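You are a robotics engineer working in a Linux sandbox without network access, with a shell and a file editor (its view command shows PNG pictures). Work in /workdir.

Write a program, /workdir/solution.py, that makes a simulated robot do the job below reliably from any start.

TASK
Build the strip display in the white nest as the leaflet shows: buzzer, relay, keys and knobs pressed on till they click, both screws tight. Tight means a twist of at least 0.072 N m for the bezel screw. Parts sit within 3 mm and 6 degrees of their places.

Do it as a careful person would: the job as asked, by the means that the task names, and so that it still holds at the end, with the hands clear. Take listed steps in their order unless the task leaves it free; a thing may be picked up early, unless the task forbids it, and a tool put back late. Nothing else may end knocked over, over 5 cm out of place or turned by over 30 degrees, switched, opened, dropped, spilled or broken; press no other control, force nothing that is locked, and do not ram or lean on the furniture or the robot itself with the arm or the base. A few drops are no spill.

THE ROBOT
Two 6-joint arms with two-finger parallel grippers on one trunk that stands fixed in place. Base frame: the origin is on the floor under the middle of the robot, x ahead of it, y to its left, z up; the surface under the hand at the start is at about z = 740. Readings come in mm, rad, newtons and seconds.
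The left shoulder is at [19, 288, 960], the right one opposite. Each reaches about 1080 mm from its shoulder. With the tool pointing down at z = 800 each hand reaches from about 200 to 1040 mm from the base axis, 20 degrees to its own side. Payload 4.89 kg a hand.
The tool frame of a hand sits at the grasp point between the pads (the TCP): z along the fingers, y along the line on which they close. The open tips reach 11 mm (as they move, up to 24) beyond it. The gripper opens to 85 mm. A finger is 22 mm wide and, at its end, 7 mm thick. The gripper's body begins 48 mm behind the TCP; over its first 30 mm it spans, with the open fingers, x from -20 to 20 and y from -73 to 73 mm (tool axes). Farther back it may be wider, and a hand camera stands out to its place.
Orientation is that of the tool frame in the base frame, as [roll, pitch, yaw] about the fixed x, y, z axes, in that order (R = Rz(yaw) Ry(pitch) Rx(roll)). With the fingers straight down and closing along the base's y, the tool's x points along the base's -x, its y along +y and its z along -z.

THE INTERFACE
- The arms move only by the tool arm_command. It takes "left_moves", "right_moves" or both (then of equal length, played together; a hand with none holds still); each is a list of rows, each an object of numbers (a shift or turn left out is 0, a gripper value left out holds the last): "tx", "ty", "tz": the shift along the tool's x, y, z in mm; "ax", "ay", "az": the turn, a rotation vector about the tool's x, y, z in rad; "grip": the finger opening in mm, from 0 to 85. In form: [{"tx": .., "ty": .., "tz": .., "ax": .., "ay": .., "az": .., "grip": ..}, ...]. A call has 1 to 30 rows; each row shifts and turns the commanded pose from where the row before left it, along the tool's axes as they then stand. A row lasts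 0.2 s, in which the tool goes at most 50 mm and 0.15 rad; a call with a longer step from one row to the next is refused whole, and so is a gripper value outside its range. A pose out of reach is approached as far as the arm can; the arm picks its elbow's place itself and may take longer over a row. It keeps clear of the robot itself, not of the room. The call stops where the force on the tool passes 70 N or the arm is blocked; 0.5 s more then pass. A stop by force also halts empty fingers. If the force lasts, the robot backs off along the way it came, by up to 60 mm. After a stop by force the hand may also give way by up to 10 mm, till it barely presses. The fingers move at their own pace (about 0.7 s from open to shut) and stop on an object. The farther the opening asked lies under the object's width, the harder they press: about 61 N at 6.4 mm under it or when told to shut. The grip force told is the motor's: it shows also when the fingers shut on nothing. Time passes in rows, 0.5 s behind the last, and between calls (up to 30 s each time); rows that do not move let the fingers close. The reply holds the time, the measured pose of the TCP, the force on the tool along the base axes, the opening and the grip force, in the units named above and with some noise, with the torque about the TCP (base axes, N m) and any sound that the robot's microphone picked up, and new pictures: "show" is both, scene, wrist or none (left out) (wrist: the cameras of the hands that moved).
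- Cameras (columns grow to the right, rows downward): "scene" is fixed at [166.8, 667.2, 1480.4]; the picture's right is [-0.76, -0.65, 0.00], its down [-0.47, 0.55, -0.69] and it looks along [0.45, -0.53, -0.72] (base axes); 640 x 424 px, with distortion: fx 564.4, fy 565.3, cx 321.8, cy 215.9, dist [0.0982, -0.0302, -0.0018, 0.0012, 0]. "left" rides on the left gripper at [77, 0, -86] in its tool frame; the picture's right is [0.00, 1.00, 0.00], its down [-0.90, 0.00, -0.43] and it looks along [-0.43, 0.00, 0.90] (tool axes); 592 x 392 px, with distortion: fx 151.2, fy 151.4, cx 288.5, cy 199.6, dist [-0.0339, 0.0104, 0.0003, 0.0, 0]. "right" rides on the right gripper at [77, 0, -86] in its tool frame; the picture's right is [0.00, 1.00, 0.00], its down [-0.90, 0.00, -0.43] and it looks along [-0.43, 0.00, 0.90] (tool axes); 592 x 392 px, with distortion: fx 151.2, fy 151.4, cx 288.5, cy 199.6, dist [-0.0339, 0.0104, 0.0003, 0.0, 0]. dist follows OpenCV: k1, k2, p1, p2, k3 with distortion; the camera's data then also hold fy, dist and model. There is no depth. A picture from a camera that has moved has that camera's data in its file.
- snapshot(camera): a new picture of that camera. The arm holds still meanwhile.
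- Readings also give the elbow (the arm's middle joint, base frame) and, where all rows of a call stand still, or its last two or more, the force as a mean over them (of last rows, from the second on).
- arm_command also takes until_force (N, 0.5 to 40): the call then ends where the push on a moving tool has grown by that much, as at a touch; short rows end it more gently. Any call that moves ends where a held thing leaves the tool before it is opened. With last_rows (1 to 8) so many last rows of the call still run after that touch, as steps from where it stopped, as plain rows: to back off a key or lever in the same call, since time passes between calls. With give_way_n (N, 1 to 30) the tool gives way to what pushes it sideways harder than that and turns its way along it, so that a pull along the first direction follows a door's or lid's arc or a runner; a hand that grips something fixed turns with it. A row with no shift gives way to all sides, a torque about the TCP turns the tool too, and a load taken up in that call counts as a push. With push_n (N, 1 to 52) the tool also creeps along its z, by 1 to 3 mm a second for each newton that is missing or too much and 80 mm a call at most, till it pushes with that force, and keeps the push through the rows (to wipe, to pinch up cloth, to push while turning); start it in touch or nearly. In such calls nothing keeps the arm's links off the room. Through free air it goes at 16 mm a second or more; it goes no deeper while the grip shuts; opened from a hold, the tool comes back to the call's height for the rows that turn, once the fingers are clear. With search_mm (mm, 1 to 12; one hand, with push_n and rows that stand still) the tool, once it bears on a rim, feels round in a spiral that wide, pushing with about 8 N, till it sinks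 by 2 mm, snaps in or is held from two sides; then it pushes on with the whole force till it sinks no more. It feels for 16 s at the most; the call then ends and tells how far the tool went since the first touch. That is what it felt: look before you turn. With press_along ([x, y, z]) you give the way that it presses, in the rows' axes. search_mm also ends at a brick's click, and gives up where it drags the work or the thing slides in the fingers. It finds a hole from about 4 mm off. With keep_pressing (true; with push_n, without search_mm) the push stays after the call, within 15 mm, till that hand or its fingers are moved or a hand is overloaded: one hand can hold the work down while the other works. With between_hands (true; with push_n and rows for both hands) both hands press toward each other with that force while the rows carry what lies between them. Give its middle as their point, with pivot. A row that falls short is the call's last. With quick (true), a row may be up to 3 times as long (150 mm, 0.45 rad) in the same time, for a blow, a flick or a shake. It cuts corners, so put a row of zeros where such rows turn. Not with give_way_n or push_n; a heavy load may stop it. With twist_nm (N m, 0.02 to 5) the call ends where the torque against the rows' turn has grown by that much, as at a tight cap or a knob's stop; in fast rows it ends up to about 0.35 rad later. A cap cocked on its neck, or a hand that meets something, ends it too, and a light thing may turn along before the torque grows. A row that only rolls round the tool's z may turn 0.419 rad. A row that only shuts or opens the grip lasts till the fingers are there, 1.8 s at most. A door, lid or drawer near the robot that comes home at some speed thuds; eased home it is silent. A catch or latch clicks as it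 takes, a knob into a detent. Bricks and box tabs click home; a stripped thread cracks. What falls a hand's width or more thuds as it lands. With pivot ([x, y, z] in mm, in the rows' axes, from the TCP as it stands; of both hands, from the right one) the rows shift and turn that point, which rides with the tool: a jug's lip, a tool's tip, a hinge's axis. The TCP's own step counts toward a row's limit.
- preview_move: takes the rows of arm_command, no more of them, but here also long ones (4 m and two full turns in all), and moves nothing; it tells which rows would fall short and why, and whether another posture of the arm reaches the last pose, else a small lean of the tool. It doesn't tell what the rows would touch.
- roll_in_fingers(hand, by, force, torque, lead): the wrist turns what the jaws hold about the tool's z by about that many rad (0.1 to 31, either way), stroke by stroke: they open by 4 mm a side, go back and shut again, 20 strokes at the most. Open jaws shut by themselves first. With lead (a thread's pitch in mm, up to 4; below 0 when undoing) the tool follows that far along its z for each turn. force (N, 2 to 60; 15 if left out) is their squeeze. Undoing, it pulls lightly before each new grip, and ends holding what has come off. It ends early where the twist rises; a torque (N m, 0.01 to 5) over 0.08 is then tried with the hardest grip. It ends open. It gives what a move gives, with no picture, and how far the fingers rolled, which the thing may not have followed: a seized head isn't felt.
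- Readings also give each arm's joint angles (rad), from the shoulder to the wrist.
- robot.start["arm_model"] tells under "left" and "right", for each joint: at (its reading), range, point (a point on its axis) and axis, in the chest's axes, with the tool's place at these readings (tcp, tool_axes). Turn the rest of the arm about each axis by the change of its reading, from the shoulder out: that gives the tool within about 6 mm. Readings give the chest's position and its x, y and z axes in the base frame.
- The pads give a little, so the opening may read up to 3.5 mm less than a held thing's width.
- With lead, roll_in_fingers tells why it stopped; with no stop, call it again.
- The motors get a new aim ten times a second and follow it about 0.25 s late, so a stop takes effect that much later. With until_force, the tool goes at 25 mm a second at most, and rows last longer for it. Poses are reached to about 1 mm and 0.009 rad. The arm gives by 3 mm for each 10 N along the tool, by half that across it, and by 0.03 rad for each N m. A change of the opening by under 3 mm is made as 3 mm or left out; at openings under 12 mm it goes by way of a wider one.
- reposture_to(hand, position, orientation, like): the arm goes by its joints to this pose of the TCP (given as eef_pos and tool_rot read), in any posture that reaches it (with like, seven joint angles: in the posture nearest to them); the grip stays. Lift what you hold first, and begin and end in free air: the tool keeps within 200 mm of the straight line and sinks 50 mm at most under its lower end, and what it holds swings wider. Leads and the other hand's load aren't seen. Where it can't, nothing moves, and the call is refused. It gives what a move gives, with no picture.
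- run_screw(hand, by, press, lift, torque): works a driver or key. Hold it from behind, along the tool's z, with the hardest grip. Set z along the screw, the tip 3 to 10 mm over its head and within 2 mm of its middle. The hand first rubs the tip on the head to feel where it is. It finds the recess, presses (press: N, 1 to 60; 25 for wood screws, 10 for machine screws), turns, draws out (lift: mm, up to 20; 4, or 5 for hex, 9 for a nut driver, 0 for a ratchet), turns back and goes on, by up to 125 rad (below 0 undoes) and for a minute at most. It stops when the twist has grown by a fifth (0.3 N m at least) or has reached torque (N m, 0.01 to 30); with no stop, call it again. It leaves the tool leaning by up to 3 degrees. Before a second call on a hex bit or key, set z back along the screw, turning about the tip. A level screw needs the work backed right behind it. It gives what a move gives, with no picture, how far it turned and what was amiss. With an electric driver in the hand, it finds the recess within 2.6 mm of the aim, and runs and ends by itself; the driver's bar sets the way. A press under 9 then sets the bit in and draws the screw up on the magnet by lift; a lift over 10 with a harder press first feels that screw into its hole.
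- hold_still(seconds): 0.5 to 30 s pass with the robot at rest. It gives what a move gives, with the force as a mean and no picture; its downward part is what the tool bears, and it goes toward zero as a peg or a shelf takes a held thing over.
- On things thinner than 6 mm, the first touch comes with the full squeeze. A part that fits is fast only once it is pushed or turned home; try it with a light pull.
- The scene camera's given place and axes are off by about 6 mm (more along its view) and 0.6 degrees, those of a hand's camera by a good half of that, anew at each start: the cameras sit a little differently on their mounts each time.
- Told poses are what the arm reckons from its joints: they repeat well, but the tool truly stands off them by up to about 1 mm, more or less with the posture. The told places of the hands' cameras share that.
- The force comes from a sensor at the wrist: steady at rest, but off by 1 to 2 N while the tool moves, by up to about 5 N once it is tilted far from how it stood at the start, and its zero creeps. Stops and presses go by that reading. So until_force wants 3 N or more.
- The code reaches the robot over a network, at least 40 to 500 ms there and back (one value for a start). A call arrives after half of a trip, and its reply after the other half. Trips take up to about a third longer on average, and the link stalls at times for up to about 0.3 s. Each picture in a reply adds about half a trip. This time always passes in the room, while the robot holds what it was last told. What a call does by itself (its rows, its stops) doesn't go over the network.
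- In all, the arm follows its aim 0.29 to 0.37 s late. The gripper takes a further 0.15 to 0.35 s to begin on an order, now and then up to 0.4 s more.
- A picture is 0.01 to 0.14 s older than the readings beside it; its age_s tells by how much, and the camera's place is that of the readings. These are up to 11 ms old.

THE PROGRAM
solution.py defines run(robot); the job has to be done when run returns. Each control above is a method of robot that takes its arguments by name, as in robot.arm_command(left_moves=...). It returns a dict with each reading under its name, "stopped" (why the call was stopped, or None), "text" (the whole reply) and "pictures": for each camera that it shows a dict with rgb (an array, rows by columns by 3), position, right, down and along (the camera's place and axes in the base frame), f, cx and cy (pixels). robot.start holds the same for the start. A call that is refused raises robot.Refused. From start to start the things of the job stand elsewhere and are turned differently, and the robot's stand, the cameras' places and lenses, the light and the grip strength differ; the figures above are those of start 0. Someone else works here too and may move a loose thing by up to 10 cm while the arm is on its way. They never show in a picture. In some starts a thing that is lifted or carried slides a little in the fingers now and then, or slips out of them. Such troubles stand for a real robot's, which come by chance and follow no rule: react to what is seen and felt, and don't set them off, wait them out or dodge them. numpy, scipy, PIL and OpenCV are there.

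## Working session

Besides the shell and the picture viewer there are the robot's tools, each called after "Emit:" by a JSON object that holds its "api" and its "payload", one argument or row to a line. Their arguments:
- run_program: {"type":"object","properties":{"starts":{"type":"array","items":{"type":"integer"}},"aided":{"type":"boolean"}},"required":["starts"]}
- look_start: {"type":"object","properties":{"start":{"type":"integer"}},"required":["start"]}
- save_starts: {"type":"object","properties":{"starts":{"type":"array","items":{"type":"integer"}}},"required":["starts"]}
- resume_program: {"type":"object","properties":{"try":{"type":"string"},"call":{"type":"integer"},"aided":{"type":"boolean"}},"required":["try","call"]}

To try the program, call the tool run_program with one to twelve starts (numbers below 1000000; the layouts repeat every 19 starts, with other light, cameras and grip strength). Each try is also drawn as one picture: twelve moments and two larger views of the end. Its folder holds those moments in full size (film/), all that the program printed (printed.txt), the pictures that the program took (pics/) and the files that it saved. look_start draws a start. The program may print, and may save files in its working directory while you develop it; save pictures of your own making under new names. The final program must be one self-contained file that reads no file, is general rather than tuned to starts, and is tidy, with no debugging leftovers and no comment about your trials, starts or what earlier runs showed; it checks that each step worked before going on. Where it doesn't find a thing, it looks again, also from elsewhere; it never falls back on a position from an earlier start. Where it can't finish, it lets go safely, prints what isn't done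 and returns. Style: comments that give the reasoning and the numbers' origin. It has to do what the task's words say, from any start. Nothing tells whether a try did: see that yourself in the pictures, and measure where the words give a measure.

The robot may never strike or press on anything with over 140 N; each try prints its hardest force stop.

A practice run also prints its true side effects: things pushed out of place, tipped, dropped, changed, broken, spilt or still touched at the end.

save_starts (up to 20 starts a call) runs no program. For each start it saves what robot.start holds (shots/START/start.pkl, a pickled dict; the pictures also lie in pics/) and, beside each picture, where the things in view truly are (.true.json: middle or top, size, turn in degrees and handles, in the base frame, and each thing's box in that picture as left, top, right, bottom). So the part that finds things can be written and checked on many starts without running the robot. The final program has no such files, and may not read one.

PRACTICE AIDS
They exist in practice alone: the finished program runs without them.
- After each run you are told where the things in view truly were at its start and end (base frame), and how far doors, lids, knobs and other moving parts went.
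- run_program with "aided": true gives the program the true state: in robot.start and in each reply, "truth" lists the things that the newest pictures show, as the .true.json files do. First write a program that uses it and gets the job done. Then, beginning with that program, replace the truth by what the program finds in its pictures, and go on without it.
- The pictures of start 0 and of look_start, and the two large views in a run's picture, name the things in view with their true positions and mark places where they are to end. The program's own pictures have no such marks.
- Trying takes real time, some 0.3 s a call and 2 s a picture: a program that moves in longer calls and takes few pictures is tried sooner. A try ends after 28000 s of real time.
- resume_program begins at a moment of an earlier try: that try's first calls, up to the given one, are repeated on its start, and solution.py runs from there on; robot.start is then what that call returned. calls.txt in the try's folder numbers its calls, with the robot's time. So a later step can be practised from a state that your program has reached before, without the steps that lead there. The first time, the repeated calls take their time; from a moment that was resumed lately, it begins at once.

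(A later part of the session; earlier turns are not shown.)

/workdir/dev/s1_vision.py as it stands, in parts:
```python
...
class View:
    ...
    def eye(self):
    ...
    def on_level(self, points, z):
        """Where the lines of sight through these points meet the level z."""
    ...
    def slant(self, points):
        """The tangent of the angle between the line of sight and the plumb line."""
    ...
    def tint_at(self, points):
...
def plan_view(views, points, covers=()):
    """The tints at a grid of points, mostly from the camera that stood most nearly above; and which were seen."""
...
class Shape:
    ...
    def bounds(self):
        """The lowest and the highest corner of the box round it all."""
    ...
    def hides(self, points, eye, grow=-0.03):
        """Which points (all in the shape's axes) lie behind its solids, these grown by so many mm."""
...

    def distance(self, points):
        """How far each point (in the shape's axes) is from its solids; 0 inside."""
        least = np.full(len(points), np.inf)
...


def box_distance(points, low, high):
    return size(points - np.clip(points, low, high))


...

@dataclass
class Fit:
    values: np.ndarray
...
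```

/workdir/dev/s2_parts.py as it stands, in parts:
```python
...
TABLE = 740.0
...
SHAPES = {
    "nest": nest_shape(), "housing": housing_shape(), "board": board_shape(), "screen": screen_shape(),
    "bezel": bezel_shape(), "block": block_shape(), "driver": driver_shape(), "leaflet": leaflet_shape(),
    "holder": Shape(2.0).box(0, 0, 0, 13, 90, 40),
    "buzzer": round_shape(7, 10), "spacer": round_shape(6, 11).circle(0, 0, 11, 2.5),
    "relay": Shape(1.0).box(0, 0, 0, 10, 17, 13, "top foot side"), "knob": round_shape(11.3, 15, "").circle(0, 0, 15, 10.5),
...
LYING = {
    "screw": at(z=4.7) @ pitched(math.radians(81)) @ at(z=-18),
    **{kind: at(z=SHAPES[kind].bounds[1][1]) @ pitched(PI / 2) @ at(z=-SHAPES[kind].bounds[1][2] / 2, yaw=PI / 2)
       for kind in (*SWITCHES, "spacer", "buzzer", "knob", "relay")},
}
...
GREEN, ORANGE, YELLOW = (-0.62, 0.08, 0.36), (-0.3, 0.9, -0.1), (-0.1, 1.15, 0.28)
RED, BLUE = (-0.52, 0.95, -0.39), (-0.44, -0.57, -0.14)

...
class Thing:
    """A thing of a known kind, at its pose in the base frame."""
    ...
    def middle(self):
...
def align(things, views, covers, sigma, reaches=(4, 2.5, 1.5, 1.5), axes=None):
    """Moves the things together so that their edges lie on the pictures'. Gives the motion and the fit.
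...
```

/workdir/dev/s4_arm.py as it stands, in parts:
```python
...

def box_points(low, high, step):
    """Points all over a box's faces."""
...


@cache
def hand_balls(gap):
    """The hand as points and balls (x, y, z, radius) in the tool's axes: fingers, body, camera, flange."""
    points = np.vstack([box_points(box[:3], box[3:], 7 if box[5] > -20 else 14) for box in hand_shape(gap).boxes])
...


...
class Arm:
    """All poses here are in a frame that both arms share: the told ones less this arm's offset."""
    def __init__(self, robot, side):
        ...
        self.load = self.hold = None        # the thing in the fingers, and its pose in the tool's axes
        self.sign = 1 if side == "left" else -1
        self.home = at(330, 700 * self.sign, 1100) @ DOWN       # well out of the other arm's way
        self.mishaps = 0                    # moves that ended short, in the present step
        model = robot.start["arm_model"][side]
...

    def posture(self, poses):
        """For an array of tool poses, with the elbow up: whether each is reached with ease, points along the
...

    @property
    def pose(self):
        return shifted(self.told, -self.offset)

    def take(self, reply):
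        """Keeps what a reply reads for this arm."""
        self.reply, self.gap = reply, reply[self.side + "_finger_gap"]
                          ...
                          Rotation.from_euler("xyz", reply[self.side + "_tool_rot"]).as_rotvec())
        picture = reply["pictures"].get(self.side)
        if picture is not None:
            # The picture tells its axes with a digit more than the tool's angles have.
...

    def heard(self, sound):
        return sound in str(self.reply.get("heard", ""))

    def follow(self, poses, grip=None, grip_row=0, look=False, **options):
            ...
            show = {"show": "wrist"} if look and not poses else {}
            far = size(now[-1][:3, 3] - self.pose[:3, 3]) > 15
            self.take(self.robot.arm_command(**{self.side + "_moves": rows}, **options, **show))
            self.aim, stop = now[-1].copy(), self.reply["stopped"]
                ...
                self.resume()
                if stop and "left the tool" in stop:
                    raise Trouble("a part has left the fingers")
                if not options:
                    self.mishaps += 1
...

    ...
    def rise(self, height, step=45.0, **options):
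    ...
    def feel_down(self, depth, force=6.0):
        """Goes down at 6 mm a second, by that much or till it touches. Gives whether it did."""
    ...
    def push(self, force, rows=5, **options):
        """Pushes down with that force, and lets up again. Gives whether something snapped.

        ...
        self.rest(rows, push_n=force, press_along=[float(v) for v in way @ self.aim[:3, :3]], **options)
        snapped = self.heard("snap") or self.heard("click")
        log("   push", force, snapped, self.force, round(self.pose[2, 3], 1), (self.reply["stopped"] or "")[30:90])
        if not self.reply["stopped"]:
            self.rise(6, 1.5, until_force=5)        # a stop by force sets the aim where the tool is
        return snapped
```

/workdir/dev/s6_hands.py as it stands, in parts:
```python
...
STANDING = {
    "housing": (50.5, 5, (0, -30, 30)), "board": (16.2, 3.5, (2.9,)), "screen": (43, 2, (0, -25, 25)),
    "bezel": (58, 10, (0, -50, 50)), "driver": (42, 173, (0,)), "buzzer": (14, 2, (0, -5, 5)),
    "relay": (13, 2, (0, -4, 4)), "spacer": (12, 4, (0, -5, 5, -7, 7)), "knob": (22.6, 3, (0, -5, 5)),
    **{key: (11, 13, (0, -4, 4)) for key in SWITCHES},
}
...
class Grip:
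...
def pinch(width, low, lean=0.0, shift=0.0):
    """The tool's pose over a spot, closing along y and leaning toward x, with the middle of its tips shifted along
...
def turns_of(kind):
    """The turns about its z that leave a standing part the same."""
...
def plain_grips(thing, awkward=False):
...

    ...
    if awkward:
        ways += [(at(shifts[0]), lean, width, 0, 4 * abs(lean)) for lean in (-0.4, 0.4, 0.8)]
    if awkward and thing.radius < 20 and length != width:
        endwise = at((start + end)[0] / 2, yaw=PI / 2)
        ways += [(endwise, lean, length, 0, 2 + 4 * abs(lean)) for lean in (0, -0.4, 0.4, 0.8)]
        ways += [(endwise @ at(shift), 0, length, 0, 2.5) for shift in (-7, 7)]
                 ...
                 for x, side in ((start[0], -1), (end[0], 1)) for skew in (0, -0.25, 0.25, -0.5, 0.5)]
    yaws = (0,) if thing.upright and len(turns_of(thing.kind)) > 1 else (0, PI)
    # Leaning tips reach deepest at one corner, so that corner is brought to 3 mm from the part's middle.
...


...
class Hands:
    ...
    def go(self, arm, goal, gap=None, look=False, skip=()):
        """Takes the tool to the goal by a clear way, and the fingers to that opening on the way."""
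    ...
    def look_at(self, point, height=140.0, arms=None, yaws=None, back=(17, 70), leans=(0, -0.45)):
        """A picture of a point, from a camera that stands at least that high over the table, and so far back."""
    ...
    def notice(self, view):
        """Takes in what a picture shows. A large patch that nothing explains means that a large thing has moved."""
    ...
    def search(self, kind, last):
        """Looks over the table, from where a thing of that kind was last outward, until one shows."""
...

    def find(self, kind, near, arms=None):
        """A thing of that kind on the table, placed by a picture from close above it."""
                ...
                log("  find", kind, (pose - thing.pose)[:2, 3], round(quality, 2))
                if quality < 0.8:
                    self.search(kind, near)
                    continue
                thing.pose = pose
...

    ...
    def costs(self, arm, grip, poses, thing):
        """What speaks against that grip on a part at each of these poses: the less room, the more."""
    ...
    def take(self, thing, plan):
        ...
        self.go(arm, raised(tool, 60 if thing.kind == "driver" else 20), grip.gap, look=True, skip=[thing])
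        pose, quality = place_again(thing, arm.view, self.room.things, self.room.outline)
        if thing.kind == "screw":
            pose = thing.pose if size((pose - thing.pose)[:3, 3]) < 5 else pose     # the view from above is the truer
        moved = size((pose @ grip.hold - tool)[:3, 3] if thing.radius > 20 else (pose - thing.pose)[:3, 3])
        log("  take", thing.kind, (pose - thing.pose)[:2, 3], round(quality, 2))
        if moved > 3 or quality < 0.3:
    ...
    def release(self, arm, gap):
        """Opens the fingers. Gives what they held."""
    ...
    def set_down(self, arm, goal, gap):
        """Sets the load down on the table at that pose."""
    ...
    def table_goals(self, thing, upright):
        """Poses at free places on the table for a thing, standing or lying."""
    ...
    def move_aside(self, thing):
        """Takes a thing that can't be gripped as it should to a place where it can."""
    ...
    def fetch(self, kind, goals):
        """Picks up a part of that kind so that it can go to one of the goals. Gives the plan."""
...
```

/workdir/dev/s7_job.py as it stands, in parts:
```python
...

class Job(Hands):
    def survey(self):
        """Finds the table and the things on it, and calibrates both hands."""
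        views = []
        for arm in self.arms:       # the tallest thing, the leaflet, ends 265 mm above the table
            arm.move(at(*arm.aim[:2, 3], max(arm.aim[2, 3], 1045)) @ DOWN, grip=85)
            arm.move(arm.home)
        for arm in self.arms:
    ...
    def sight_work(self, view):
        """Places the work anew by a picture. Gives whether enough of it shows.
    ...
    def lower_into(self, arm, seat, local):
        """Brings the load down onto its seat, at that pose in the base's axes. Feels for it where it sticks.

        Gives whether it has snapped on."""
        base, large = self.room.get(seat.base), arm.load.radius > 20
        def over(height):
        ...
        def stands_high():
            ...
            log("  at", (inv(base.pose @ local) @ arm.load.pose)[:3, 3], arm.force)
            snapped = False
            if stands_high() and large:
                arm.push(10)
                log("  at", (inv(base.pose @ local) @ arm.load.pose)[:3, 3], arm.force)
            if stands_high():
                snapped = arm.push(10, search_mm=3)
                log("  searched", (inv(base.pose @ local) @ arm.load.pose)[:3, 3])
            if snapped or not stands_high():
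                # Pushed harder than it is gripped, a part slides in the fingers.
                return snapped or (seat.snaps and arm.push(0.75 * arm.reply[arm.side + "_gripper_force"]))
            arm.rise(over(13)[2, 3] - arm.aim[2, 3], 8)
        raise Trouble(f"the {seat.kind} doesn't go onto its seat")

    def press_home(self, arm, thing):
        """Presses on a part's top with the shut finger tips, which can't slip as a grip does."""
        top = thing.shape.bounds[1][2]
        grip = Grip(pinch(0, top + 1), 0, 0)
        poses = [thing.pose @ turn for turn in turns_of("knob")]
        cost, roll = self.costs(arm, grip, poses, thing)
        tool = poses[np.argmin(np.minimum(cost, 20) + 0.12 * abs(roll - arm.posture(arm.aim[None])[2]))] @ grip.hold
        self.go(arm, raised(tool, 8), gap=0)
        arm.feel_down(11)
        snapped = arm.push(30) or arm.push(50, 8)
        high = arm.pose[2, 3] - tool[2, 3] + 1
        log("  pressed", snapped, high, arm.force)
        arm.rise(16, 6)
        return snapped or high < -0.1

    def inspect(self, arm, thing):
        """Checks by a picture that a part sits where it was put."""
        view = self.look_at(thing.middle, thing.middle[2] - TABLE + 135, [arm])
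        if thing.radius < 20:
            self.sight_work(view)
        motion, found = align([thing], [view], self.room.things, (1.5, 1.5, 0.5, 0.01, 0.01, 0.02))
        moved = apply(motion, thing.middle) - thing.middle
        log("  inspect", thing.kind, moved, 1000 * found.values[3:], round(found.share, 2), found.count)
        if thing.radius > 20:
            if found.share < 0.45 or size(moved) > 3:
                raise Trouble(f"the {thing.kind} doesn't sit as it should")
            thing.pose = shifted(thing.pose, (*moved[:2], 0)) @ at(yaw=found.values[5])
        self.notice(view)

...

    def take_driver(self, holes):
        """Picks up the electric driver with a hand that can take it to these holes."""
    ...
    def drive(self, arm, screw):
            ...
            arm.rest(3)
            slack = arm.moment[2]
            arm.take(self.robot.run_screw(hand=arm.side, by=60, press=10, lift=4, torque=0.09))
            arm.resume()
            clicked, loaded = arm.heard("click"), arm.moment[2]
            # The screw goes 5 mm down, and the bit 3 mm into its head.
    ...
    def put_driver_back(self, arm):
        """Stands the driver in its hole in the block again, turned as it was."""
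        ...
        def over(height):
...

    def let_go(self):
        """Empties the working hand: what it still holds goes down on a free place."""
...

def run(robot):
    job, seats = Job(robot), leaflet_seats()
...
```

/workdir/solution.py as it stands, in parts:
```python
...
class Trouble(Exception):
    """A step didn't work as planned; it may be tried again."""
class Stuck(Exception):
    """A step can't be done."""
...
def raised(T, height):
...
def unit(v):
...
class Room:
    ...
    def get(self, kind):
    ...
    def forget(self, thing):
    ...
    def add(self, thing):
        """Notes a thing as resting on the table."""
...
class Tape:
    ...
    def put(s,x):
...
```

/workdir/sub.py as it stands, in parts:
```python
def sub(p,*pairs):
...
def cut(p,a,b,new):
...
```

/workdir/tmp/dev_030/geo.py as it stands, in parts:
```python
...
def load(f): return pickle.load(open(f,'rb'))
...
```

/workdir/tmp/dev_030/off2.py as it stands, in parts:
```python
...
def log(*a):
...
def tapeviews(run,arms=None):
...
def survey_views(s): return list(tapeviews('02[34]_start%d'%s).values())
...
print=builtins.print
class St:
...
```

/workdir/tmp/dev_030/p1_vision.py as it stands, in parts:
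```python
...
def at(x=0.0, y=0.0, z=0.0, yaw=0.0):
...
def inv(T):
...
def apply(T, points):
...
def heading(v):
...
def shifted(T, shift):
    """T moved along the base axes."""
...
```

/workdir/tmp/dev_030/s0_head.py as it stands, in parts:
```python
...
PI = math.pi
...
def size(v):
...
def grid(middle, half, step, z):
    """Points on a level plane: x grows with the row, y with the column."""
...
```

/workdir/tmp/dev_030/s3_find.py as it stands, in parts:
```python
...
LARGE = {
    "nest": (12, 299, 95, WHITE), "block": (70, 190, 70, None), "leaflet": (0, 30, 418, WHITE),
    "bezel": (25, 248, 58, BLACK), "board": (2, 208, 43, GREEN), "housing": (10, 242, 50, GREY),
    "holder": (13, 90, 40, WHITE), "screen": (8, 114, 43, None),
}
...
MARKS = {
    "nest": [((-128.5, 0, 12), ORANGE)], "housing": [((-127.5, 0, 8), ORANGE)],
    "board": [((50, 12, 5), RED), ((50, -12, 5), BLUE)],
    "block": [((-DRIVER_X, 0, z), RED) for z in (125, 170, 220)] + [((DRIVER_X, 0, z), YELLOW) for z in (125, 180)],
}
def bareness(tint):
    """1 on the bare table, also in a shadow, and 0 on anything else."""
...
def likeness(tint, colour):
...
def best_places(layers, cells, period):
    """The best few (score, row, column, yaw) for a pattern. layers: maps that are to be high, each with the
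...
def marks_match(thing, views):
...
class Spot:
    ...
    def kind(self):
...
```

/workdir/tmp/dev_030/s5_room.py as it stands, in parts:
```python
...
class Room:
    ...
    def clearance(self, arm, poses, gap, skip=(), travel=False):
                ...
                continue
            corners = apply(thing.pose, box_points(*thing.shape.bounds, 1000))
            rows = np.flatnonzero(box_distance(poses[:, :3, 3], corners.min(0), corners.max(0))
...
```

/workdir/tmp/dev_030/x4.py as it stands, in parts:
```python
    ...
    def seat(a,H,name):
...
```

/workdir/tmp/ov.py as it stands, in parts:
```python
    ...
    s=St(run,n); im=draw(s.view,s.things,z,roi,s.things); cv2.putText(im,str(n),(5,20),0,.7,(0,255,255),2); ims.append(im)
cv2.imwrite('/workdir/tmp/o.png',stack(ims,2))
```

Emit:
{"api": "resume_program", "payload": {
  "try": "025_start0",
  "call": 1
}}

```text
start 0: the program ran to its end; ended at 194 s after 62 calls; force stops 0; side effects: none; picture: runs/031_start0/film.png
truly, at the start (base frame, mm): rear housing middle [690.0, 324.0, 755.0], turned -103.0 degrees; circuit board middle [594.0, 350.0, 757.0], turned 91.0 degrees; orange spacer middle [455.0, -40.0, 745.0], turned -80.0 degrees; orange spacer middle [429.0, -160.0, 745.0], turned 143.0 degrees; orange spacer middle [520.0, -121.0, 745.0], turned 100.0 degrees; orange spacer middle [447.0, 200.0, 745.0], turned 54.0 degrees; screen module middle [599.0, -215.0, 744.0], turned -151.0 degrees; front bezel middle [505.0, 305.0, 752.0], turned -90.0 degrees; round buzzer middle [718.0, 88.0, 745.0], turned -45.0 degrees; yellow relay middle [767.0, -131.0, 745.0], turned -20.0 degrees; red key cap middle [622.0, -288.0, 745.0], turned 157.0 degrees; blue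 key cap middle [422.0, 34.0, 745.0], turned 164.0 degrees; white key cap middle [550.0, -356.0, 745.0], turned -55.0 degrees; bezel screw middle [536.0, 59.0, 743.0], turned 120.0 degrees; bezel screw middle [403.0, -34.0, 743.0], turned -131.0 degrees; silver knob middle [472.0, 107.0, 747.0], turned -19.0 degrees
truly, at the end (base frame, mm): rear housing middle [737.0, 212.0, 765.0], turned -119.0 degrees; circuit board middle [594.0, 350.0, 757.0], turned 91.0 degrees; orange spacer middle [455.0, -40.0, 745.0], turned -80.0 degrees; orange spacer middle [429.0, -160.0, 745.0], turned 143.0 degrees; orange spacer middle [520.0, -121.0, 745.0], turned 100.0 degrees; orange spacer middle [447.0, 200.0, 745.0], turned 54.0 degrees; screen module middle [599.0, -215.0, 744.0], turned -151.0 degrees; front bezel middle [505.0, 305.0, 752.0], turned -90.0 degrees; yellow relay middle [767.0, -131.0, 745.0], turned -20.0 degrees; red key cap middle [622.0, -288.0, 745.0], turned 157.0 degrees; blue key cap middle [422.0, 34.0, 745.0], turned 164.0 degrees; white key cap middle [550.0, -356.0, 745.0], turned -55.0 degrees; bezel screw middle [536.0, 59.0, 743.0], turned 120.0 degrees; bezel screw middle [403.0, -34.0, 743.0], turned -131.0 degrees; silver knob middle [472.0, 107.0, 747.0], turned -19.0 degrees; silver knob middle [520.0, -26.0, 747.0], turned -132.0 degrees
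#39 Again, since a part has left the fingers.
#62 Stopped, since no housing is found on the table. Not done: the housing at 0, 0 mm from the strip's middle, and the 17 steps after
```

```bash
cd /workdir; ./lg 031_start0 32 44 170; python3 tc.py 031_start0 36 42 200; rm -f tmp/o.png; python3 tmp/ov.py 031_start0 1.5 0 0 592 392 41 42; sed -i 's/stack(ims,2)/stack(ims,1800)/' tmp/ov.py; python3 tmp/ov.py 031_start0 1.5 0 0 592 392 41 42
```

```text
#32 room [('block', 728.0, -349.0), ('driver', 724.0, -307.0), ('leaflet', 991.0, 141.0), ('bezel', 505.0, 305.0), ('board', 594.0, 350.0), ('housing', 690.0, 323.0), ('h
#32 STEP the housing at 0, 0 mm from the strip's middle 104.1
#33 find housing [0.34 0.89] 0.95
#33 plan housing ('left', 0.0, (3.1))
#34 take housing [-0.03 0.17] 0.95
#37 gap 50.8 50.5 [-0.3 0.4 0.7]
#39 Again, since a part has left the fingers.
#43 find housing [ 0.91 -3.42] 0.76
36 125s l  8  {'until_force': 6} [689.1, 318.2, 764.7] gap 60.5 0.1 F [0.3, -0.1, 0.4] 
37 126s l  1 [45.0]  [689.0, 318.3, 764.7] gap 50.8 47.6 F [-0.3, 0.4, 0.7] 
38 128s l  2   [689.4, 318.5, 780.8] gap 50.8 47.6 F [0.3, -0.1, -2.2] 
39 130s l  13   [704.8, 148.9, 799.0] gap 45.6 0.1 F [0.6, 0.6, -0.2] stopped in row 8 (left hand): the held thing left the tool; the commanded pose is now the measured one
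40 132s l  1   [704.1, 151.9, 838.9] gap 45.6 0.0 F [0.6, 0.1, 0.0] 
41 134s l  7 [85.0]  [710.7, 183.4, 1029.2] gap 85.2 0.1 F [0.3, 0.0, -0.4] 
42 136s l  2   [710.6, 183.2, 1049.4] gap 85.2 0.2 F [0.2, 0.2, -0.2] Traceback (most recent call last):
  File "/workdir/tmp/ov.py", line 5, in <module>
    s=St(run,n); im=draw(s.view,s.things,z,roi,s.things); cv2.putText(im,str(n),(5,20),0,.7,(0,255,255),2); ims.append(im)
                    ~~~~^^^^^^^^^^^^^^^^^^^^^^^^^^^^^^^^
  File "<string>", line 25, in draw
AttributeError: 'NoneType' object has no attribute 'rgb'
Traceback (most recent call last):
  File "/workdir/tmp/ov.py", line 5, in <module>
    s=St(run,n); im=draw(s.view,s.things,z,roi,s.things); cv2.putText(im,str(n),(5,20),0,.7,(0,255,255),2); ims.append(im)
                    ~~~~^^^^^^^^^^^^^^^^^^^^^^^^^^^^^^^^
  File "<string>", line 25, in draw
AttributeError: 'NoneType' object has no attribute 'rgb'
```

View /workdir/tmp/o.png

```text
The path /workdir/tmp/o.png does not exist. Please provide a valid path.
```

```bash
cd /workdir; python3 tmp/ov.py 031_start0 1.5 0 0 592 392 42 43
```

```text
Traceback (most recent call last):
  File "/workdir/tmp/ov.py", line 5, in <module>
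    s=St(run,n); im=draw(s.view,s.things,z,roi,s.things); cv2.putText(im,str(n),(5,20),0,.7,(0,255,255),2); ims.append(im)
                    ~~~~^^^^^^^^^^^^^^^^^^^^^^^^^^^^^^^^
  File "<string>", line 25, in draw
AttributeError: 'NoneType' object has no attribute 'rgb'
```

View /workdir/tmp/o.png

```text
The path /workdir/tmp/o.png does not exist. Please provide a valid path.
```

```bash
cd /workdir; ls runs/031_start0; python3 - <<'E'
exec(open('/workdir/dev/off2.py').read())
print(sorted(tapeviews('031_start0')))
E
python3 tc.py 031_start0 42 46 200
```

```text
calls.txt
film
film.png
log.txt
pics
printed.txt
solution.py
state.pkl
tape.pkl
[5, 6, 7, 8, 10, 11, 12, 13, 16, 17, 18, 19, 20, 25, 26, 27, 28, 29, 33, 34, 39, 41, 43, 44, 45, 46, 47, 48, 49, 50, 51, 52, 53, 54, 55, 56, 57, 58, 59, 60, 61, 62]
42 136s l  2   [710.6, 183.2, 1049.4] gap 85.2 0.2 F [0.2, 0.2, -0.2] 
43 138s l  7   [745.4, 274.6, 805.1] gap 85.2 0.1 F [0.0, -0.2, 0.0] 
44 141s l  7   [742.1, 241.9, 1029.0] gap 85.2 0.0 F [0.3, 0.2, -0.4] 
45 143s l  7   [746.0, 274.6, 805.2] gap 85.2 0.1 F [0.5, 0.3, 0.2] 
46 147s l  8   [565.8, 228.3, 1028.8] gap 85.2 0.0 F [0.6, -0.2, -0.4] 
```

```bash
cd /workdir; python3 tmp/ov.py 031_start0 1.5 0 0 592 392 39 43
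```

```text
(no output)
```

View /workdir/tmp/o.png

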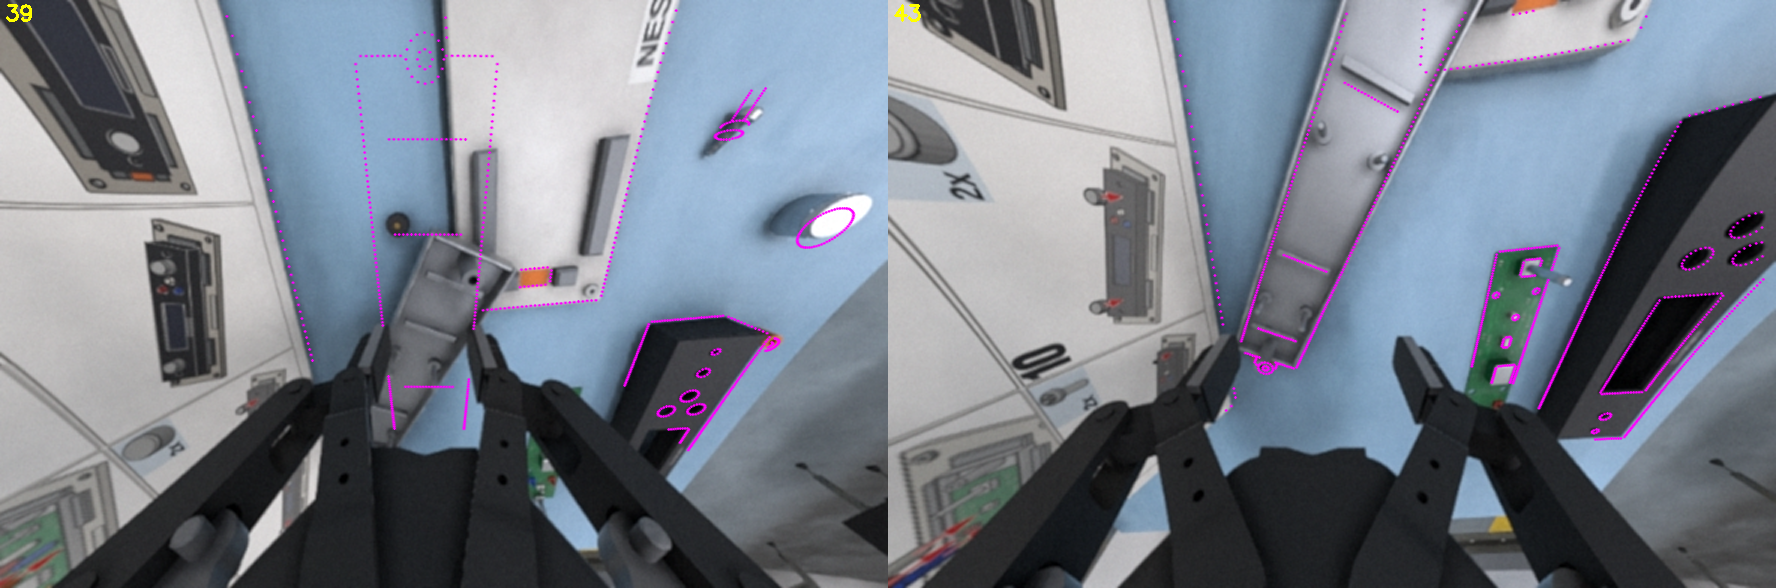

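```bash
cd /workdir; cat > tmp/t10.py <<'E'
exec(open('/workdir/dev/off2.py').read())
np.set_printoptions(precision=2,suppress=True)
for s in (0,1,2,3,4,5,6,7,9,10,11,12,13,14,15,16,17,18):
    o,big,small=pickle.load(open('/workdir/tmp/room%d.pkl'%s,'rb')); p=[p for k,p in big if k=='screen'][0]
    V=survey_views(s); G=apply(p,grid((0,0),(40,14),4,8).reshape(-1,3)); F=apply(p,np.array([(x,y,7.5) for x in(-51,51) for y in (-6,0,6)]))
    V=sorted(V,key=lambda v:v.slant(G).mean())[:3]
    print(s,*[np.median(v.tint_at(G),0) for v in V],'frame',np.median(V[0].tint_at(F),0))
E
python3 tmp/t10.py
```

```text
0 [-1.02 -0.01 -0.12] [-0.98 -0.   -0.13] [-0.8   0.17 -0.1 ] frame [ 0.34  0.32 -0.02]
1 [-1.05  0.02 -0.12] [-0.83  0.14 -0.1 ] [-0.87  0.1  -0.1 ] frame [ 0.31  0.32 -0.03]
2 [ 0.28  0.23 -0.03] [-0.89  0.08 -0.11] [-0.97 -0.02 -0.12] frame [ 0.28  0.25 -0.02]
3 [-0.9  0.1 -0.1] [-0.88  0.09 -0.09] [-0.92  0.09 -0.11] frame [ 0.29  0.32 -0.02]
4 [-0.88  0.08 -0.11] [ 0.17  0.19 -0.05] [-0.36  0.22 -0.06] frame [ 0.33  0.27 -0.03]
5 [-0.83  0.13 -0.1 ] [-0.87  0.12 -0.1 ] [-0.85  0.11 -0.1 ] frame [ 0.3   0.33 -0.03]
6 [-0.83  0.12 -0.1 ] [-1.04  0.04 -0.11] [-0.85  0.11 -0.1 ] frame [ 0.27  0.3  -0.03]
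7 [-0.96  0.07 -0.1 ] [-1.01  0.04 -0.11] [-0.8   0.14 -0.09] frame [ 0.29  0.27 -0.02]
9 [-1.05  0.02 -0.12] [-0.82  0.15 -0.1 ] [-1.02  0.03 -0.11] frame [ 0.28  0.31 -0.02]
10 [-0.89  0.13 -0.1 ] [-0.87  0.15 -0.1 ] [-0.31  0.22 -0.06] frame [ 0.3   0.34 -0.03]
11 [-0.59  0.15 -0.07] [-0.8   0.14 -0.09] [-1.01  0.03 -0.12] frame [ 0.29  0.31 -0.03]
12 [-0.96  0.03 -0.12] [-0.99  0.02 -0.12] [-0.79  0.17 -0.1 ] frame [ 0.3   0.29 -0.02]
13 [-0.9   0.06 -0.1 ] [-0.89  0.06 -0.1 ] [ 0.01 -0.    0.  ] frame [ 0.32  0.31 -0.02]
14 [-1.01  0.04 -0.12] [-1.03  0.04 -0.13] [-0.87  0.19 -0.13] frame [ 0.33  0.32 -0.03]
15 [-0.7   0.14 -0.08] [-0.97  0.06 -0.12] [-0.8   0.14 -0.1 ] frame [ 0.32  0.32 -0.03]
16 [-1.06  0.04 -0.14] [-1.05  0.04 -0.14] [-0.87  0.25 -0.11] frame [ 0.29  0.3  -0.03]
17 [-0.75  0.13 -0.09] [-0.85  0.1  -0.11] [ 0.06  0.26 -0.04] frame [ 0.29  0.31 -0.02]
18 [-1.03  0.04 -0.12] [-1.06  0.04 -0.12] [-0.98  0.13 -0.13] frame [ 0.29  0.3  -0.02]
```

```bash
cd /workdir; python3 - <<'E'
from sub import *
sub('s2_parts.py',('RED, BLUE = (-0.52, 0.95, -0.39), (-0.44, -0.57, -0.14)','RED, BLUE, GLASS = (-0.52, 0.95, -0.39), (-0.44, -0.57, -0.14), (-0.92, 0.08, -0.11)'))
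sub('s3_find.py',
('''@dataclass
class Spot:''','''def find_fallen(kind, views, known, middle):
    """A large part near that place, also where it rests askew on other things; None if it isn't there."""
    height, length, width, colour = (8, 92, 38, GLASS) if kind == "screen" else LARGE[kind]
    tall = [thing for thing in known if thing.kind in ("block", "driver", "leaflet")]
    cells = grid((0, 0), 4 * (math.hypot(length, width) // 8 + 6), 4, 0)

    def outside(p):
        return (np.abs(p) - (length / 2, width / 2)).max(-1)

    best, best_score = None, 0.65
    for lift in (5, 20, 35):
        points = grid(middle, 280, 4, TABLE + height + lift)
        tint, seen = plan_view(views, points, tall)
        like = np.where(seen, likeness(tint, colour) * (1 - bareness(tint)), 0.2)
        layers = [(like, lambda p: outside(p) < -1), (1 - like, lambda p: np.abs(outside(p) - 9) < 5)]
        for _, i, j, yaw in best_places(layers, cells, PI):
            for turn in (0,) if kind == "screen" else (0, PI):
                thing = Thing(kind, at(*points[i, j, :2], TABLE + lift, yaw + turn))
                for reaches in ((8, 6, 4, 3), (4, 2.5, 1.5, 1.5)):
                    motion, found = align([thing], views, tall, (6, 6, 8, 0.15, 0.08, 0.06), reaches, thing.pose)
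                    thing.pose = motion @ thing.pose
                score = found.share + 0.3 * (marks_match(thing, views) - 1) * (kind in MARKS)
                log("   fallen", lift, thing.middle, thing.pose[2, :2], round(found.share, 2), round(score, 2), found.count)
                if score > best_score and found.count > 150:
                    best, best_score = thing, score
    if best and apply(best.pose, box_points(*best.shape.bounds, 1000))[:, 2].max() < TABLE + best.shape.bounds[1][2] + 3.5:
        best.pose = at(*best.pose[:2, 3], TABLE, heading(best.pose[:3, 0]))       # it lies flat on the table
    return best


def find_stray(kind, pairs, nest):
    """A small part that has fallen on the nest or the work, or None. pairs: two pairs of pictures, each from one
    place, from before and after the fall. What has changed in both is the part's outline from two sides."""
    def changed(pair, points):
        before, after = pair
        return size((after.tint_at(points) - before.tint_at(points)) * (1, 1.5, 1.5))

    # Thin lines are left out: they show where the work has shifted a little.
    points = np.array([apply(nest.pose, grid((0, 0), (160, 56), 1, z)) for z in range(15, 60, 3)])
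    both = ndimage.grey_opening(np.min([changed(pair, points) for pair in pairs], 0), (1, 3, 3))
    both = ndimage.gaussian_filter(np.minimum(both, 0.5), (1, 3, 3))
    seed = points[np.unravel_index(both.argmax(), both.shape)]
    log("   stray", seed, both.max())
    if both.max() < 0.1:
        return None
    around, shape = grid(seed, 24, 1, seed[2]).reshape(-1, 3), SHAPES[kind]
    outlines = [(after.on_level(around, TABLE), after.eye, np.clip(changed((before, after), around) / 0.15 - 1, 0, 1))
                for before, after in pairs]

    def misfit(pose):
        back = inv(pose)
        return sum(((shape.hides(apply(back, ends), apply(back, eye), 0.4) - mask) ** 2).sum() for ends, eye, mask in outlines)

    def refined(pose):
        pose = shifted(pose, seed - Thing(kind, pose).middle)
        shift = optimize.minimize(lambda shift: misfit(shifted(pose, shift)), np.zeros(3), method="Nelder-Mead", options={
            "initial_simplex": np.vstack([np.zeros(3), 3 * np.eye(3)]), "xatol": 0.3, "fatol": 2}).x
        return shifted(pose, shift)

    yaws = np.arange(0, 2 * PI if kind == "screw" else PI, PI / 12)
    poses = [at(yaw=yaw) for yaw in (yaws if kind == "relay" else [0])] + [at(yaw=yaw) @ LYING[kind] for yaw in yaws]
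    return Thing(kind, min(map(refined, poses), key=misfit))


@dataclass
class Spot:'''))
# box_points is needed earlier
import re
s=open('dev/s4_arm.py').read(); i=s.index('def box_points'); j=s.index('@cache\ndef hand_balls'); bp=s[i:j]; open('dev/s4_arm.py','w').write(s[:i]+s[j:])
sub('s1_vision.py',('def box_distance(',bp+'def box_distance('))
sub('s2_parts.py',('''    def distance(self, points):
        return self.shape''','''    @property
    def corners(self):
        return apply(self.pose, box_points(*self.shape.bounds, 1000))

    def distance(self, points):
        return self.shape'''))
sub('s3_find.py',('apply(best.pose, box_points(*best.shape.bounds, 1000))[:, 2]','best.corners[:, 2]'))
sub('s5_room.py',('corners = apply(thing.pose, box_points(*thing.shape.bounds, 1000))','corners = thing.corners'))
E
cat > tmp/t11.py <<'E'
exec(open('/workdir/dev/off2.py').read())
np.set_printoptions(precision=2,suppress=True)
s=St('031_start0',41); V=[s.views[n] for n in (41,44,46)]
t0=time.time(); t=find_fallen('housing',V,s.things,(720,190)); print(t and t.middle,time.time()-t0)
t=find_fallen('housing',[s.views[n] for n in (39,43)],s.things,(720,190)); print(t and t.middle,time.time()-t0)
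E
python3 tmp/t11.py
```

```text
   fallen 5 [730.69 201.98 769.18] [-0.07  0.03] 0.86 0.56 1270
   fallen 5 [736.52 212.55 768.01] [ 0.07 -0.03] 0.94 0.78 1229
   fallen 5 [610.14  33.41 762.62] [-0.03 -0.47] 0.49 0.19 891
   fallen 5 [611.96  34.2  759.22] [0.06 0.33] 0.53 0.23 926
   fallen 20 [730.68 201.98 769.18] [-0.07  0.03] 0.86 0.56 1270
   fallen 20 [736.52 212.55 768.01] [ 0.07 -0.03] 0.94 0.78 1229
   fallen 20 [606.61  44.73 766.1 ] [-0.05 -0.66] 0.52 0.22 898
   fallen 20 [606.91  56.71 765.55] [0.05 0.66] 0.47 0.17 956
   fallen 35 [730.69 201.98 769.18] [-0.07  0.03] 0.86 0.56 1270
   fallen 35 [736.52 212.55 768.01] [ 0.07 -0.03] 0.94 0.78 1229
   fallen 35 [604.13  44.86 767.84] [-0.04 -0.76] 0.53 0.23 886
   fallen 35 [607.39  59.18 780.05] [0.19 0.77] 0.38 0.08 879
[736.52 212.55 768.01] 2.0317165851593018
   fallen 5 [730.5  201.5  767.25] [-0.09  0.01] 0.76 0.46 502
   fallen 5 [737.02 212.62 764.67] [ 0.08 -0.05] 0.75 0.45 492
   fallen 20 [730.49 201.47 767.27] [-0.09  0.01] 0.76 0.46 502
   fallen 20 [736.27 211.94 766.03] [ 0.09 -0.01] 0.88 0.58 485
   fallen 35 [721.19 181.39 782.11] [ 0.  -0.2] 0.51 0.21 468
   fallen 35 [727.27 191.81 782.65] [-0.   0.2] 0.54 0.34 436
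None 2.8707265853881836
```

```bash
cd /workdir; python3 - <<'E'
from sub import *
sub('s3_find.py',
('best, best_score = None, 0.65','best, best_score = None, 0.0'),
('score = found.share + 0.3 * (marks_match(thing, views) - 1) * (kind in MARKS)','score = found.share + 0.3 * marks_match(thing, views)'),
('if score > best_score and found.count > 150:','if score > best_score and found.share > 0.7 and found.count > 150:'),
('''                log("   fallen", lift, thing.middle, thing.pose[2, :2], round(found.share, 2), round(score, 2), found.count)
''','''                log("   fallen", lift, thing.middle, thing.pose[2, :2], round(found.share, 2), round(score, 2), found.count) if found.share > 0.6 else 0
'''))
sub('s4_arm.py',
('''        self.mishaps = 0 ''','''        self.sounds = ""                    # all that was heard since this was last emptied
        self.mishaps = 0 '''),
('''        picture = reply["pictures"].get(self.side)
''','''        self.squeeze = reply[self.side + "_gripper_force"]
        self.sounds += str(reply.get("heard") or "")
        picture = reply["pictures"].get(self.side)
'''),
('''    def heard(self, sound):
        return sound in str(self.reply.get("heard", ""))
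''','''    @property
    def clicked(self):
        return "snap" in self.sounds or "click" in self.sounds
'''),
('''            far = size(now[-1][:3, 3] - self.pose[:3, 3]) > 15
''','''            start = self.pose[:3, 3]
            far = size(now[-1][:3, 3] - start) > 15
'''),
('''                if stop and "left the tool" in stop:
                    raise Trouble("a part has left the fingers")
''','''                if stop and "left the tool" in stop and self.load:
                    # The arm goes on for some 80 mm before it stops.
                    self.lost, self.load, back = self.load, None, start - self.pose[:3, 3]
                    self.lost.pose = shifted(self.lost.pose, unit(back) * min(size(back), 80))
                    raise Trouble(f"the {self.lost.kind} has left the fingers")
'''),
('''        self.sign = 1 if''','''        self.lost = None                    # a part that has gone astray, about where it went
        self.sign = 1 if'''),
('''and lets up again. Gives whether something snapped.''','''and lets up again.'''),
('''        snapped = self.heard("snap") or self.heard("click")
        log("   push", force, snapped,''','''        log("   push", round(force), self.clicked,'''),
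('''where the tool is
        return snapped
''','''where the tool is
'''))
sub('s6_hands.py',
('''    def find(self, kind, near, arms=None):''','''    def find_again(self, kind, last):
        """Looks for a large thing that isn't where it was: from three sides round that place, then all over."""
        if kind in STANDING:
            views = []
            for shift in ((50, 0, 0), (-50, 70, 0), (-50, -70, 0)):
                try:
                    views.append(self.look_at(np.r_[last[:2], TABLE + 20] + shift, 250))
                except Trouble:
                    continue
            self.room.large = [thing for thing in self.room.large if thing.kind != kind]
            thing = find_fallen(kind, views, self.room.things, last)
            if thing:
                return self.room.add(thing)
        self.search(kind, last)

    def find(self, kind, near, arms=None):'''),
('''                if quality < 0.8:
                    self.search(kind, near)
''','''                if quality < (0.8 if thing.pose[2, 3] == TABLE else 0.6):
                    self.find_again(kind, near)
'''),
('''        pose, quality = place_again(thing, arm.view, self.room.things, self.room.outline)
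        if thing.kind == "screw":
''','''        pose, quality = place_again(thing, arm.view, self.room.things, self.room.outline)
        if thing.radius < 20 and thing.middle[2] > TABLE + 14:
            pose, quality = thing.pose, 1       # on the work, its edges are lost among the others
        if thing.kind == "screw":
'''),
('''        ways += [(at(shifts[0]), lean, width, 0, 4 * abs(lean)) for lean in (-0.4, 0.4, 0.8)]
''','''        ways += [(at(shifts[0]), lean, width, 0, 4 * abs(lean)) for lean in (-0.4, 0.4, 0.8)]
    if awkward and thing.radius > 20:
        ways += [(at(share * length), 0, end[1] - start[1], 0, 2) for share in (-0.3, -0.2, 0.2, 0.3)]
'''),
('''    yaws = (0,) if thing.upright and len''','''    if thing.radius < 20 and thing.middle[2] > TABLE + 14:      # it lies on the work: keep off what is round it
        ways += [(raised(place, 2.5), *rest_of_way, cost + 0.5) for place, *rest_of_way, cost in ways]
    yaws = (0,) if thing.upright and len'''),
)
cut('s7_job.py','''            snapped = False
            if stands_high() and large:''','    def take_driver(','''            if stands_high() and large:
                arm.push(10)
                log("  at", (inv(base.pose @ local) @ arm.load.pose)[:3, 3], arm.force)
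            if stands_high():
                arm.push(10, search_mm=3)
                log("  searched", (inv(base.pose @ local) @ arm.load.pose)[:3, 3])
            if seat.snaps and not arm.clicked and not stands_high():
                arm.push(0.75 * arm.squeeze)        # pushed harder than it is gripped, a part slides in the fingers
            if (seat.snaps and arm.clicked) or not stands_high():
                return
            arm.rise(over(13)[2, 3] - arm.aim[2, 3], 8)
        raise Trouble(f"the {seat.kind} doesn't go onto its seat")

    def press_home(self, arm, thing):
        """Presses on a part's top with the shut finger tips, which can't slip as a grip does."""
        grip = Grip(pinch(0, thing.shape.bounds[1][2] + 1), 0, 0)
        poses = [thing.pose @ turn for turn in turns_of("knob")]
        cost, roll = self.costs(arm, grip, poses, thing)
        tool = poses[np.argmin(np.minimum(cost, 20) + 0.12 * abs(roll - arm.posture(arm.aim[None])[2]))] @ grip.hold
        self.go(arm, raised(tool, 8), gap=0)
        arm.feel_down(11)
        for force in (30, 50):      # push fits take 45 N at most
            if not arm.clicked:
                arm.push(force, 8)
        log("  pressed", arm.clicked, arm.pose[2, 3] - tool[2, 3] + 1, arm.force)
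        arm.rise(16, 6)

    def look_over_work(self):
        """Two pictures of the whole work, from above its two halves."""
        nest = self.room.built[0]
        yaws = heading(nest.pose[:3, 1]) + np.array([0, PI, -0.4, 0.4, PI - 0.4, PI + 0.4])
        ends = sorted((apply(nest.pose, (x, 0, 30)) for x in (-55, 55)), key=lambda end: size(end - self.arm.aim[:3, 3]))
        return [self.look_at(end, 175, yaws=yaws) for end in ends]

    def sits(self, thing, views):
        """Whether the pictures show a part where it was put."""
        if thing.radius < 20:
            self.sight_work(min(views, key=lambda view: size(view.eye - thing.middle)))
        motion, found = align([thing], views, self.room.things, (1.5, 1.5, 1.5, 0.03, 0.01, 0.02), axes=thing.pose)
        moved = apply(motion, thing.middle) - thing.middle
        log("  inspect", thing.kind, moved, 1000 * found.values[3:], round(found.share, 2), found.count)
        if thing.radius < 20:
            return found.share > 0.55 and size(moved) < 3
        if found.share < 0.7 or size(apply(motion, thing.corners) - thing.corners).max() > 3.5:
            return False
        thing.pose = shifted(thing.pose, (*moved[:2], 0)) @ at(yaw=found.values[5])
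        return True

    def put_on(self, seat):
        base = self.room.get(seat.base)
        plan = self.fetch(seat.kind, [base.pose @ seat.pose @ turn for turn in turns_of(seat.kind)])
        arm, local = plan.arm, inv(base.pose) @ plan.goal
        arm.sounds = ""
        self.lower_into(arm, seat, local)
        seat.part = self.release(arm, plan.grip.gap)
        seat.part.pose = base.pose @ local @ at(z=-5 * (seat.kind == "screw"))
        self.room.built.append(seat.part)

    def install(self, seat):
        """Puts a part on and checks it. Called again after a trouble, it goes on from where it was."""
        if seat.part is None:
            self.put_on(seat)
        if seat.snaps and not seat.clicked:
            if not self.arm.clicked:
                self.press_home(self.arm, seat.part)
            seat.clicked = self.arm.clicked
        views = self.look_over_work()
        if not (self.sits(seat.part, views) and not seat.snaps or seat.clicked):
            self.room.forget(seat.part)
            self.arm.lost, seat.part = seat.part, None
            raise Trouble(f"the {seat.kind} doesn't sit as it should")
        self.work_views = views
        for view in views:
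            self.notice(view)

''')
sub('s7_job.py',
('''Feels for it where it sticks.

        Gives whether it has snapped on."""''','''Feels for it where it sticks."""'''),
('''            slack = arm.moment[2]
''','''            slack, arm.sounds = arm.moment[2], ""
'''),
('''clicked, loaded = arm.heard("click"), arm.moment[2]''','''clicked, loaded = arm.clicked, arm.moment[2]'''),
('''class Job(Hands):
''','''class Job(Hands):
    def __init__(self, robot):
        super().__init__(robot)
        self.work_views = []        # the last pictures of the work as it should be
        self.driver_rest = None     # how the driver stood in its block

'''))
cut('s7_job.py','    def let_go(','def run(robot)','''    def recover(self, lost):
        """Finds a part that has gone astray. A small one that lies on the work is taken off it."""
        if lost.radius > 20:
            return self.find_again(lost.kind, lost.middle)
        nest = self.room.built[0]
        self.room.small = [thing for thing in self.room.small if not thing.on_work]
        if nest.distance(np.r_[lost.middle[:2], TABLE][None])[0] < 150:
            pairs = []
            for view in self.work_views:
                self.go(view.arm, view.tool, 85, look=True)
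                pairs.append((view, view.arm.view))
            stray = find_stray(lost.kind, pairs, nest)
            if stray:
                log("  stray", stray.middle, stray.pose[:3, 2])
                self.room.add(stray)
                return self.move_aside(stray)
        self.notice(self.look_at(lost.middle, 240))

    def let_go(self, arm):
        """Empties a hand: the driver goes back into its block, a part down on a free place."""
        arm.rise(20, 10)
        if arm.load.kind == "driver":
            return self.put_driver_back(arm)
        thing = arm.load
        grip = Grip(inv(arm.hold), arm.gap, arm.gap + 10)
        goals = self.table_goals(thing, thing.upright and thing.kind != "screw")
        self.set_down(arm, goals[np.argmin(self.costs(arm, grip, goals, thing)[0])], grip.gap)

    def attempt(self, step, *arguments):
        """Does a step. After a trouble, it first sets things right and then tries again."""
        for arm in self.arms:
            arm.mishaps = 0
        for _ in range(10):
            try:
                for arm in self.arms:
                    if arm.load:
                        self.let_go(arm)
                    if arm.lost:
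                        self.recover(arm.lost)
                        arm.lost = None
                return step(*arguments)
            except Trouble as trouble:
                print(f"Again, since {trouble}.")
        raise Stuck("it went wrong ten times")


''')
sub('s2_parts.py',('''    @property
    def corners(self):''','''    @property
    def on_work(self):
        """Whether it is a small part that rests on something, and not on the table."""
        return self.radius < 20 and self.middle[2] > TABLE + 14

    @property
    def corners(self):'''))
sub('s6_hands.py',('''if thing.radius < 20 and thing.middle[2] > TABLE + 14:      # it lies on the work: keep off what is round it''','''if thing.on_work:       # higher tips keep off what is round it'''),
('''        if thing.radius < 20 and thing.middle[2] > TABLE + 14:
''','''        if thing.on_work:
'''))
E
grep -n "gripper_force" dev/s*.py
cat > dev/xinj.py <<'E'
# dev only: opens the fingers at a random moment of some carries, and logs where the part truly is
import random
INJ=dict(p=float(open('/workdir/tmp/inj.txt').read().split()[0]),kinds=open('/workdir/tmp/inj.txt').read().split()[1:],count={})
_follow=Arm.follow
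def _inj(self,poses,grip=None,grip_row=0,look=False,**o):
    poses=list(poses)
    if self.load and not o and grip is None and size((poses[-1]-self.aim)[:2,3])>70 and self.load.kind.split()[-1] in INJ['kinds'] and INJ['count'].get(self.load.kind,0)<2 and random.random()<INJ['p']:
        moving=[i for i in range(1,len(poses)) if size((poses[i]-poses[i-1])[:2,3])>1]
        k=random.choice(moving[len(moving)//2:]+moving[-2:])-1; k=max(k,0)
        INJ['count'][self.load.kind]=INJ['count'].get(self.load.kind,0)+1
        start=self.pose[:3,3]; lost=self.load; hold=self.hold; self.load=None
        _follow(self,(poses+poses[-1:]*4)[:k+5],self.gap+8,k)
        lost.pose=self.pose@hold; back=start-self.pose[:3,3]; lost.pose=shifted(lost.pose,unit(back)*min(size(back),80)); self.lost=lost
        log('INJECT',lost.kind,lost.middle)
        raise Trouble('the %s was dropped on purpose'%lost.kind)
    return _follow(self,poses,grip,grip_row,look,**o)
Arm.follow=_inj
_attempt=Job.attempt
def _att(self,step,*a):
    try: return _attempt(self,step,*a)
    except Stuck as e:
        if a and isinstance(a[0],Seat) and SHAPES[a[0].kind].bounds[1][0]<20:
            print('SKIP',a[0].kind,e)
            for arm in self.arms: arm.lost=None
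            self.work_views=self.look_over_work()
        else: raise
Job.attempt=_att
E
echo "0.5 housing board screen bezel buzzer relay key spacer screw knob" > tmp/inj.txt; R=025_start0:1 ./mk2.sh; python3 -m pyflakes solution.py 2>&1 | head
```

```text
dev/s4_arm.py:93:        self.squeeze = reply[self.side + "_gripper_force"]
python3.13: No module named pyflakes
```

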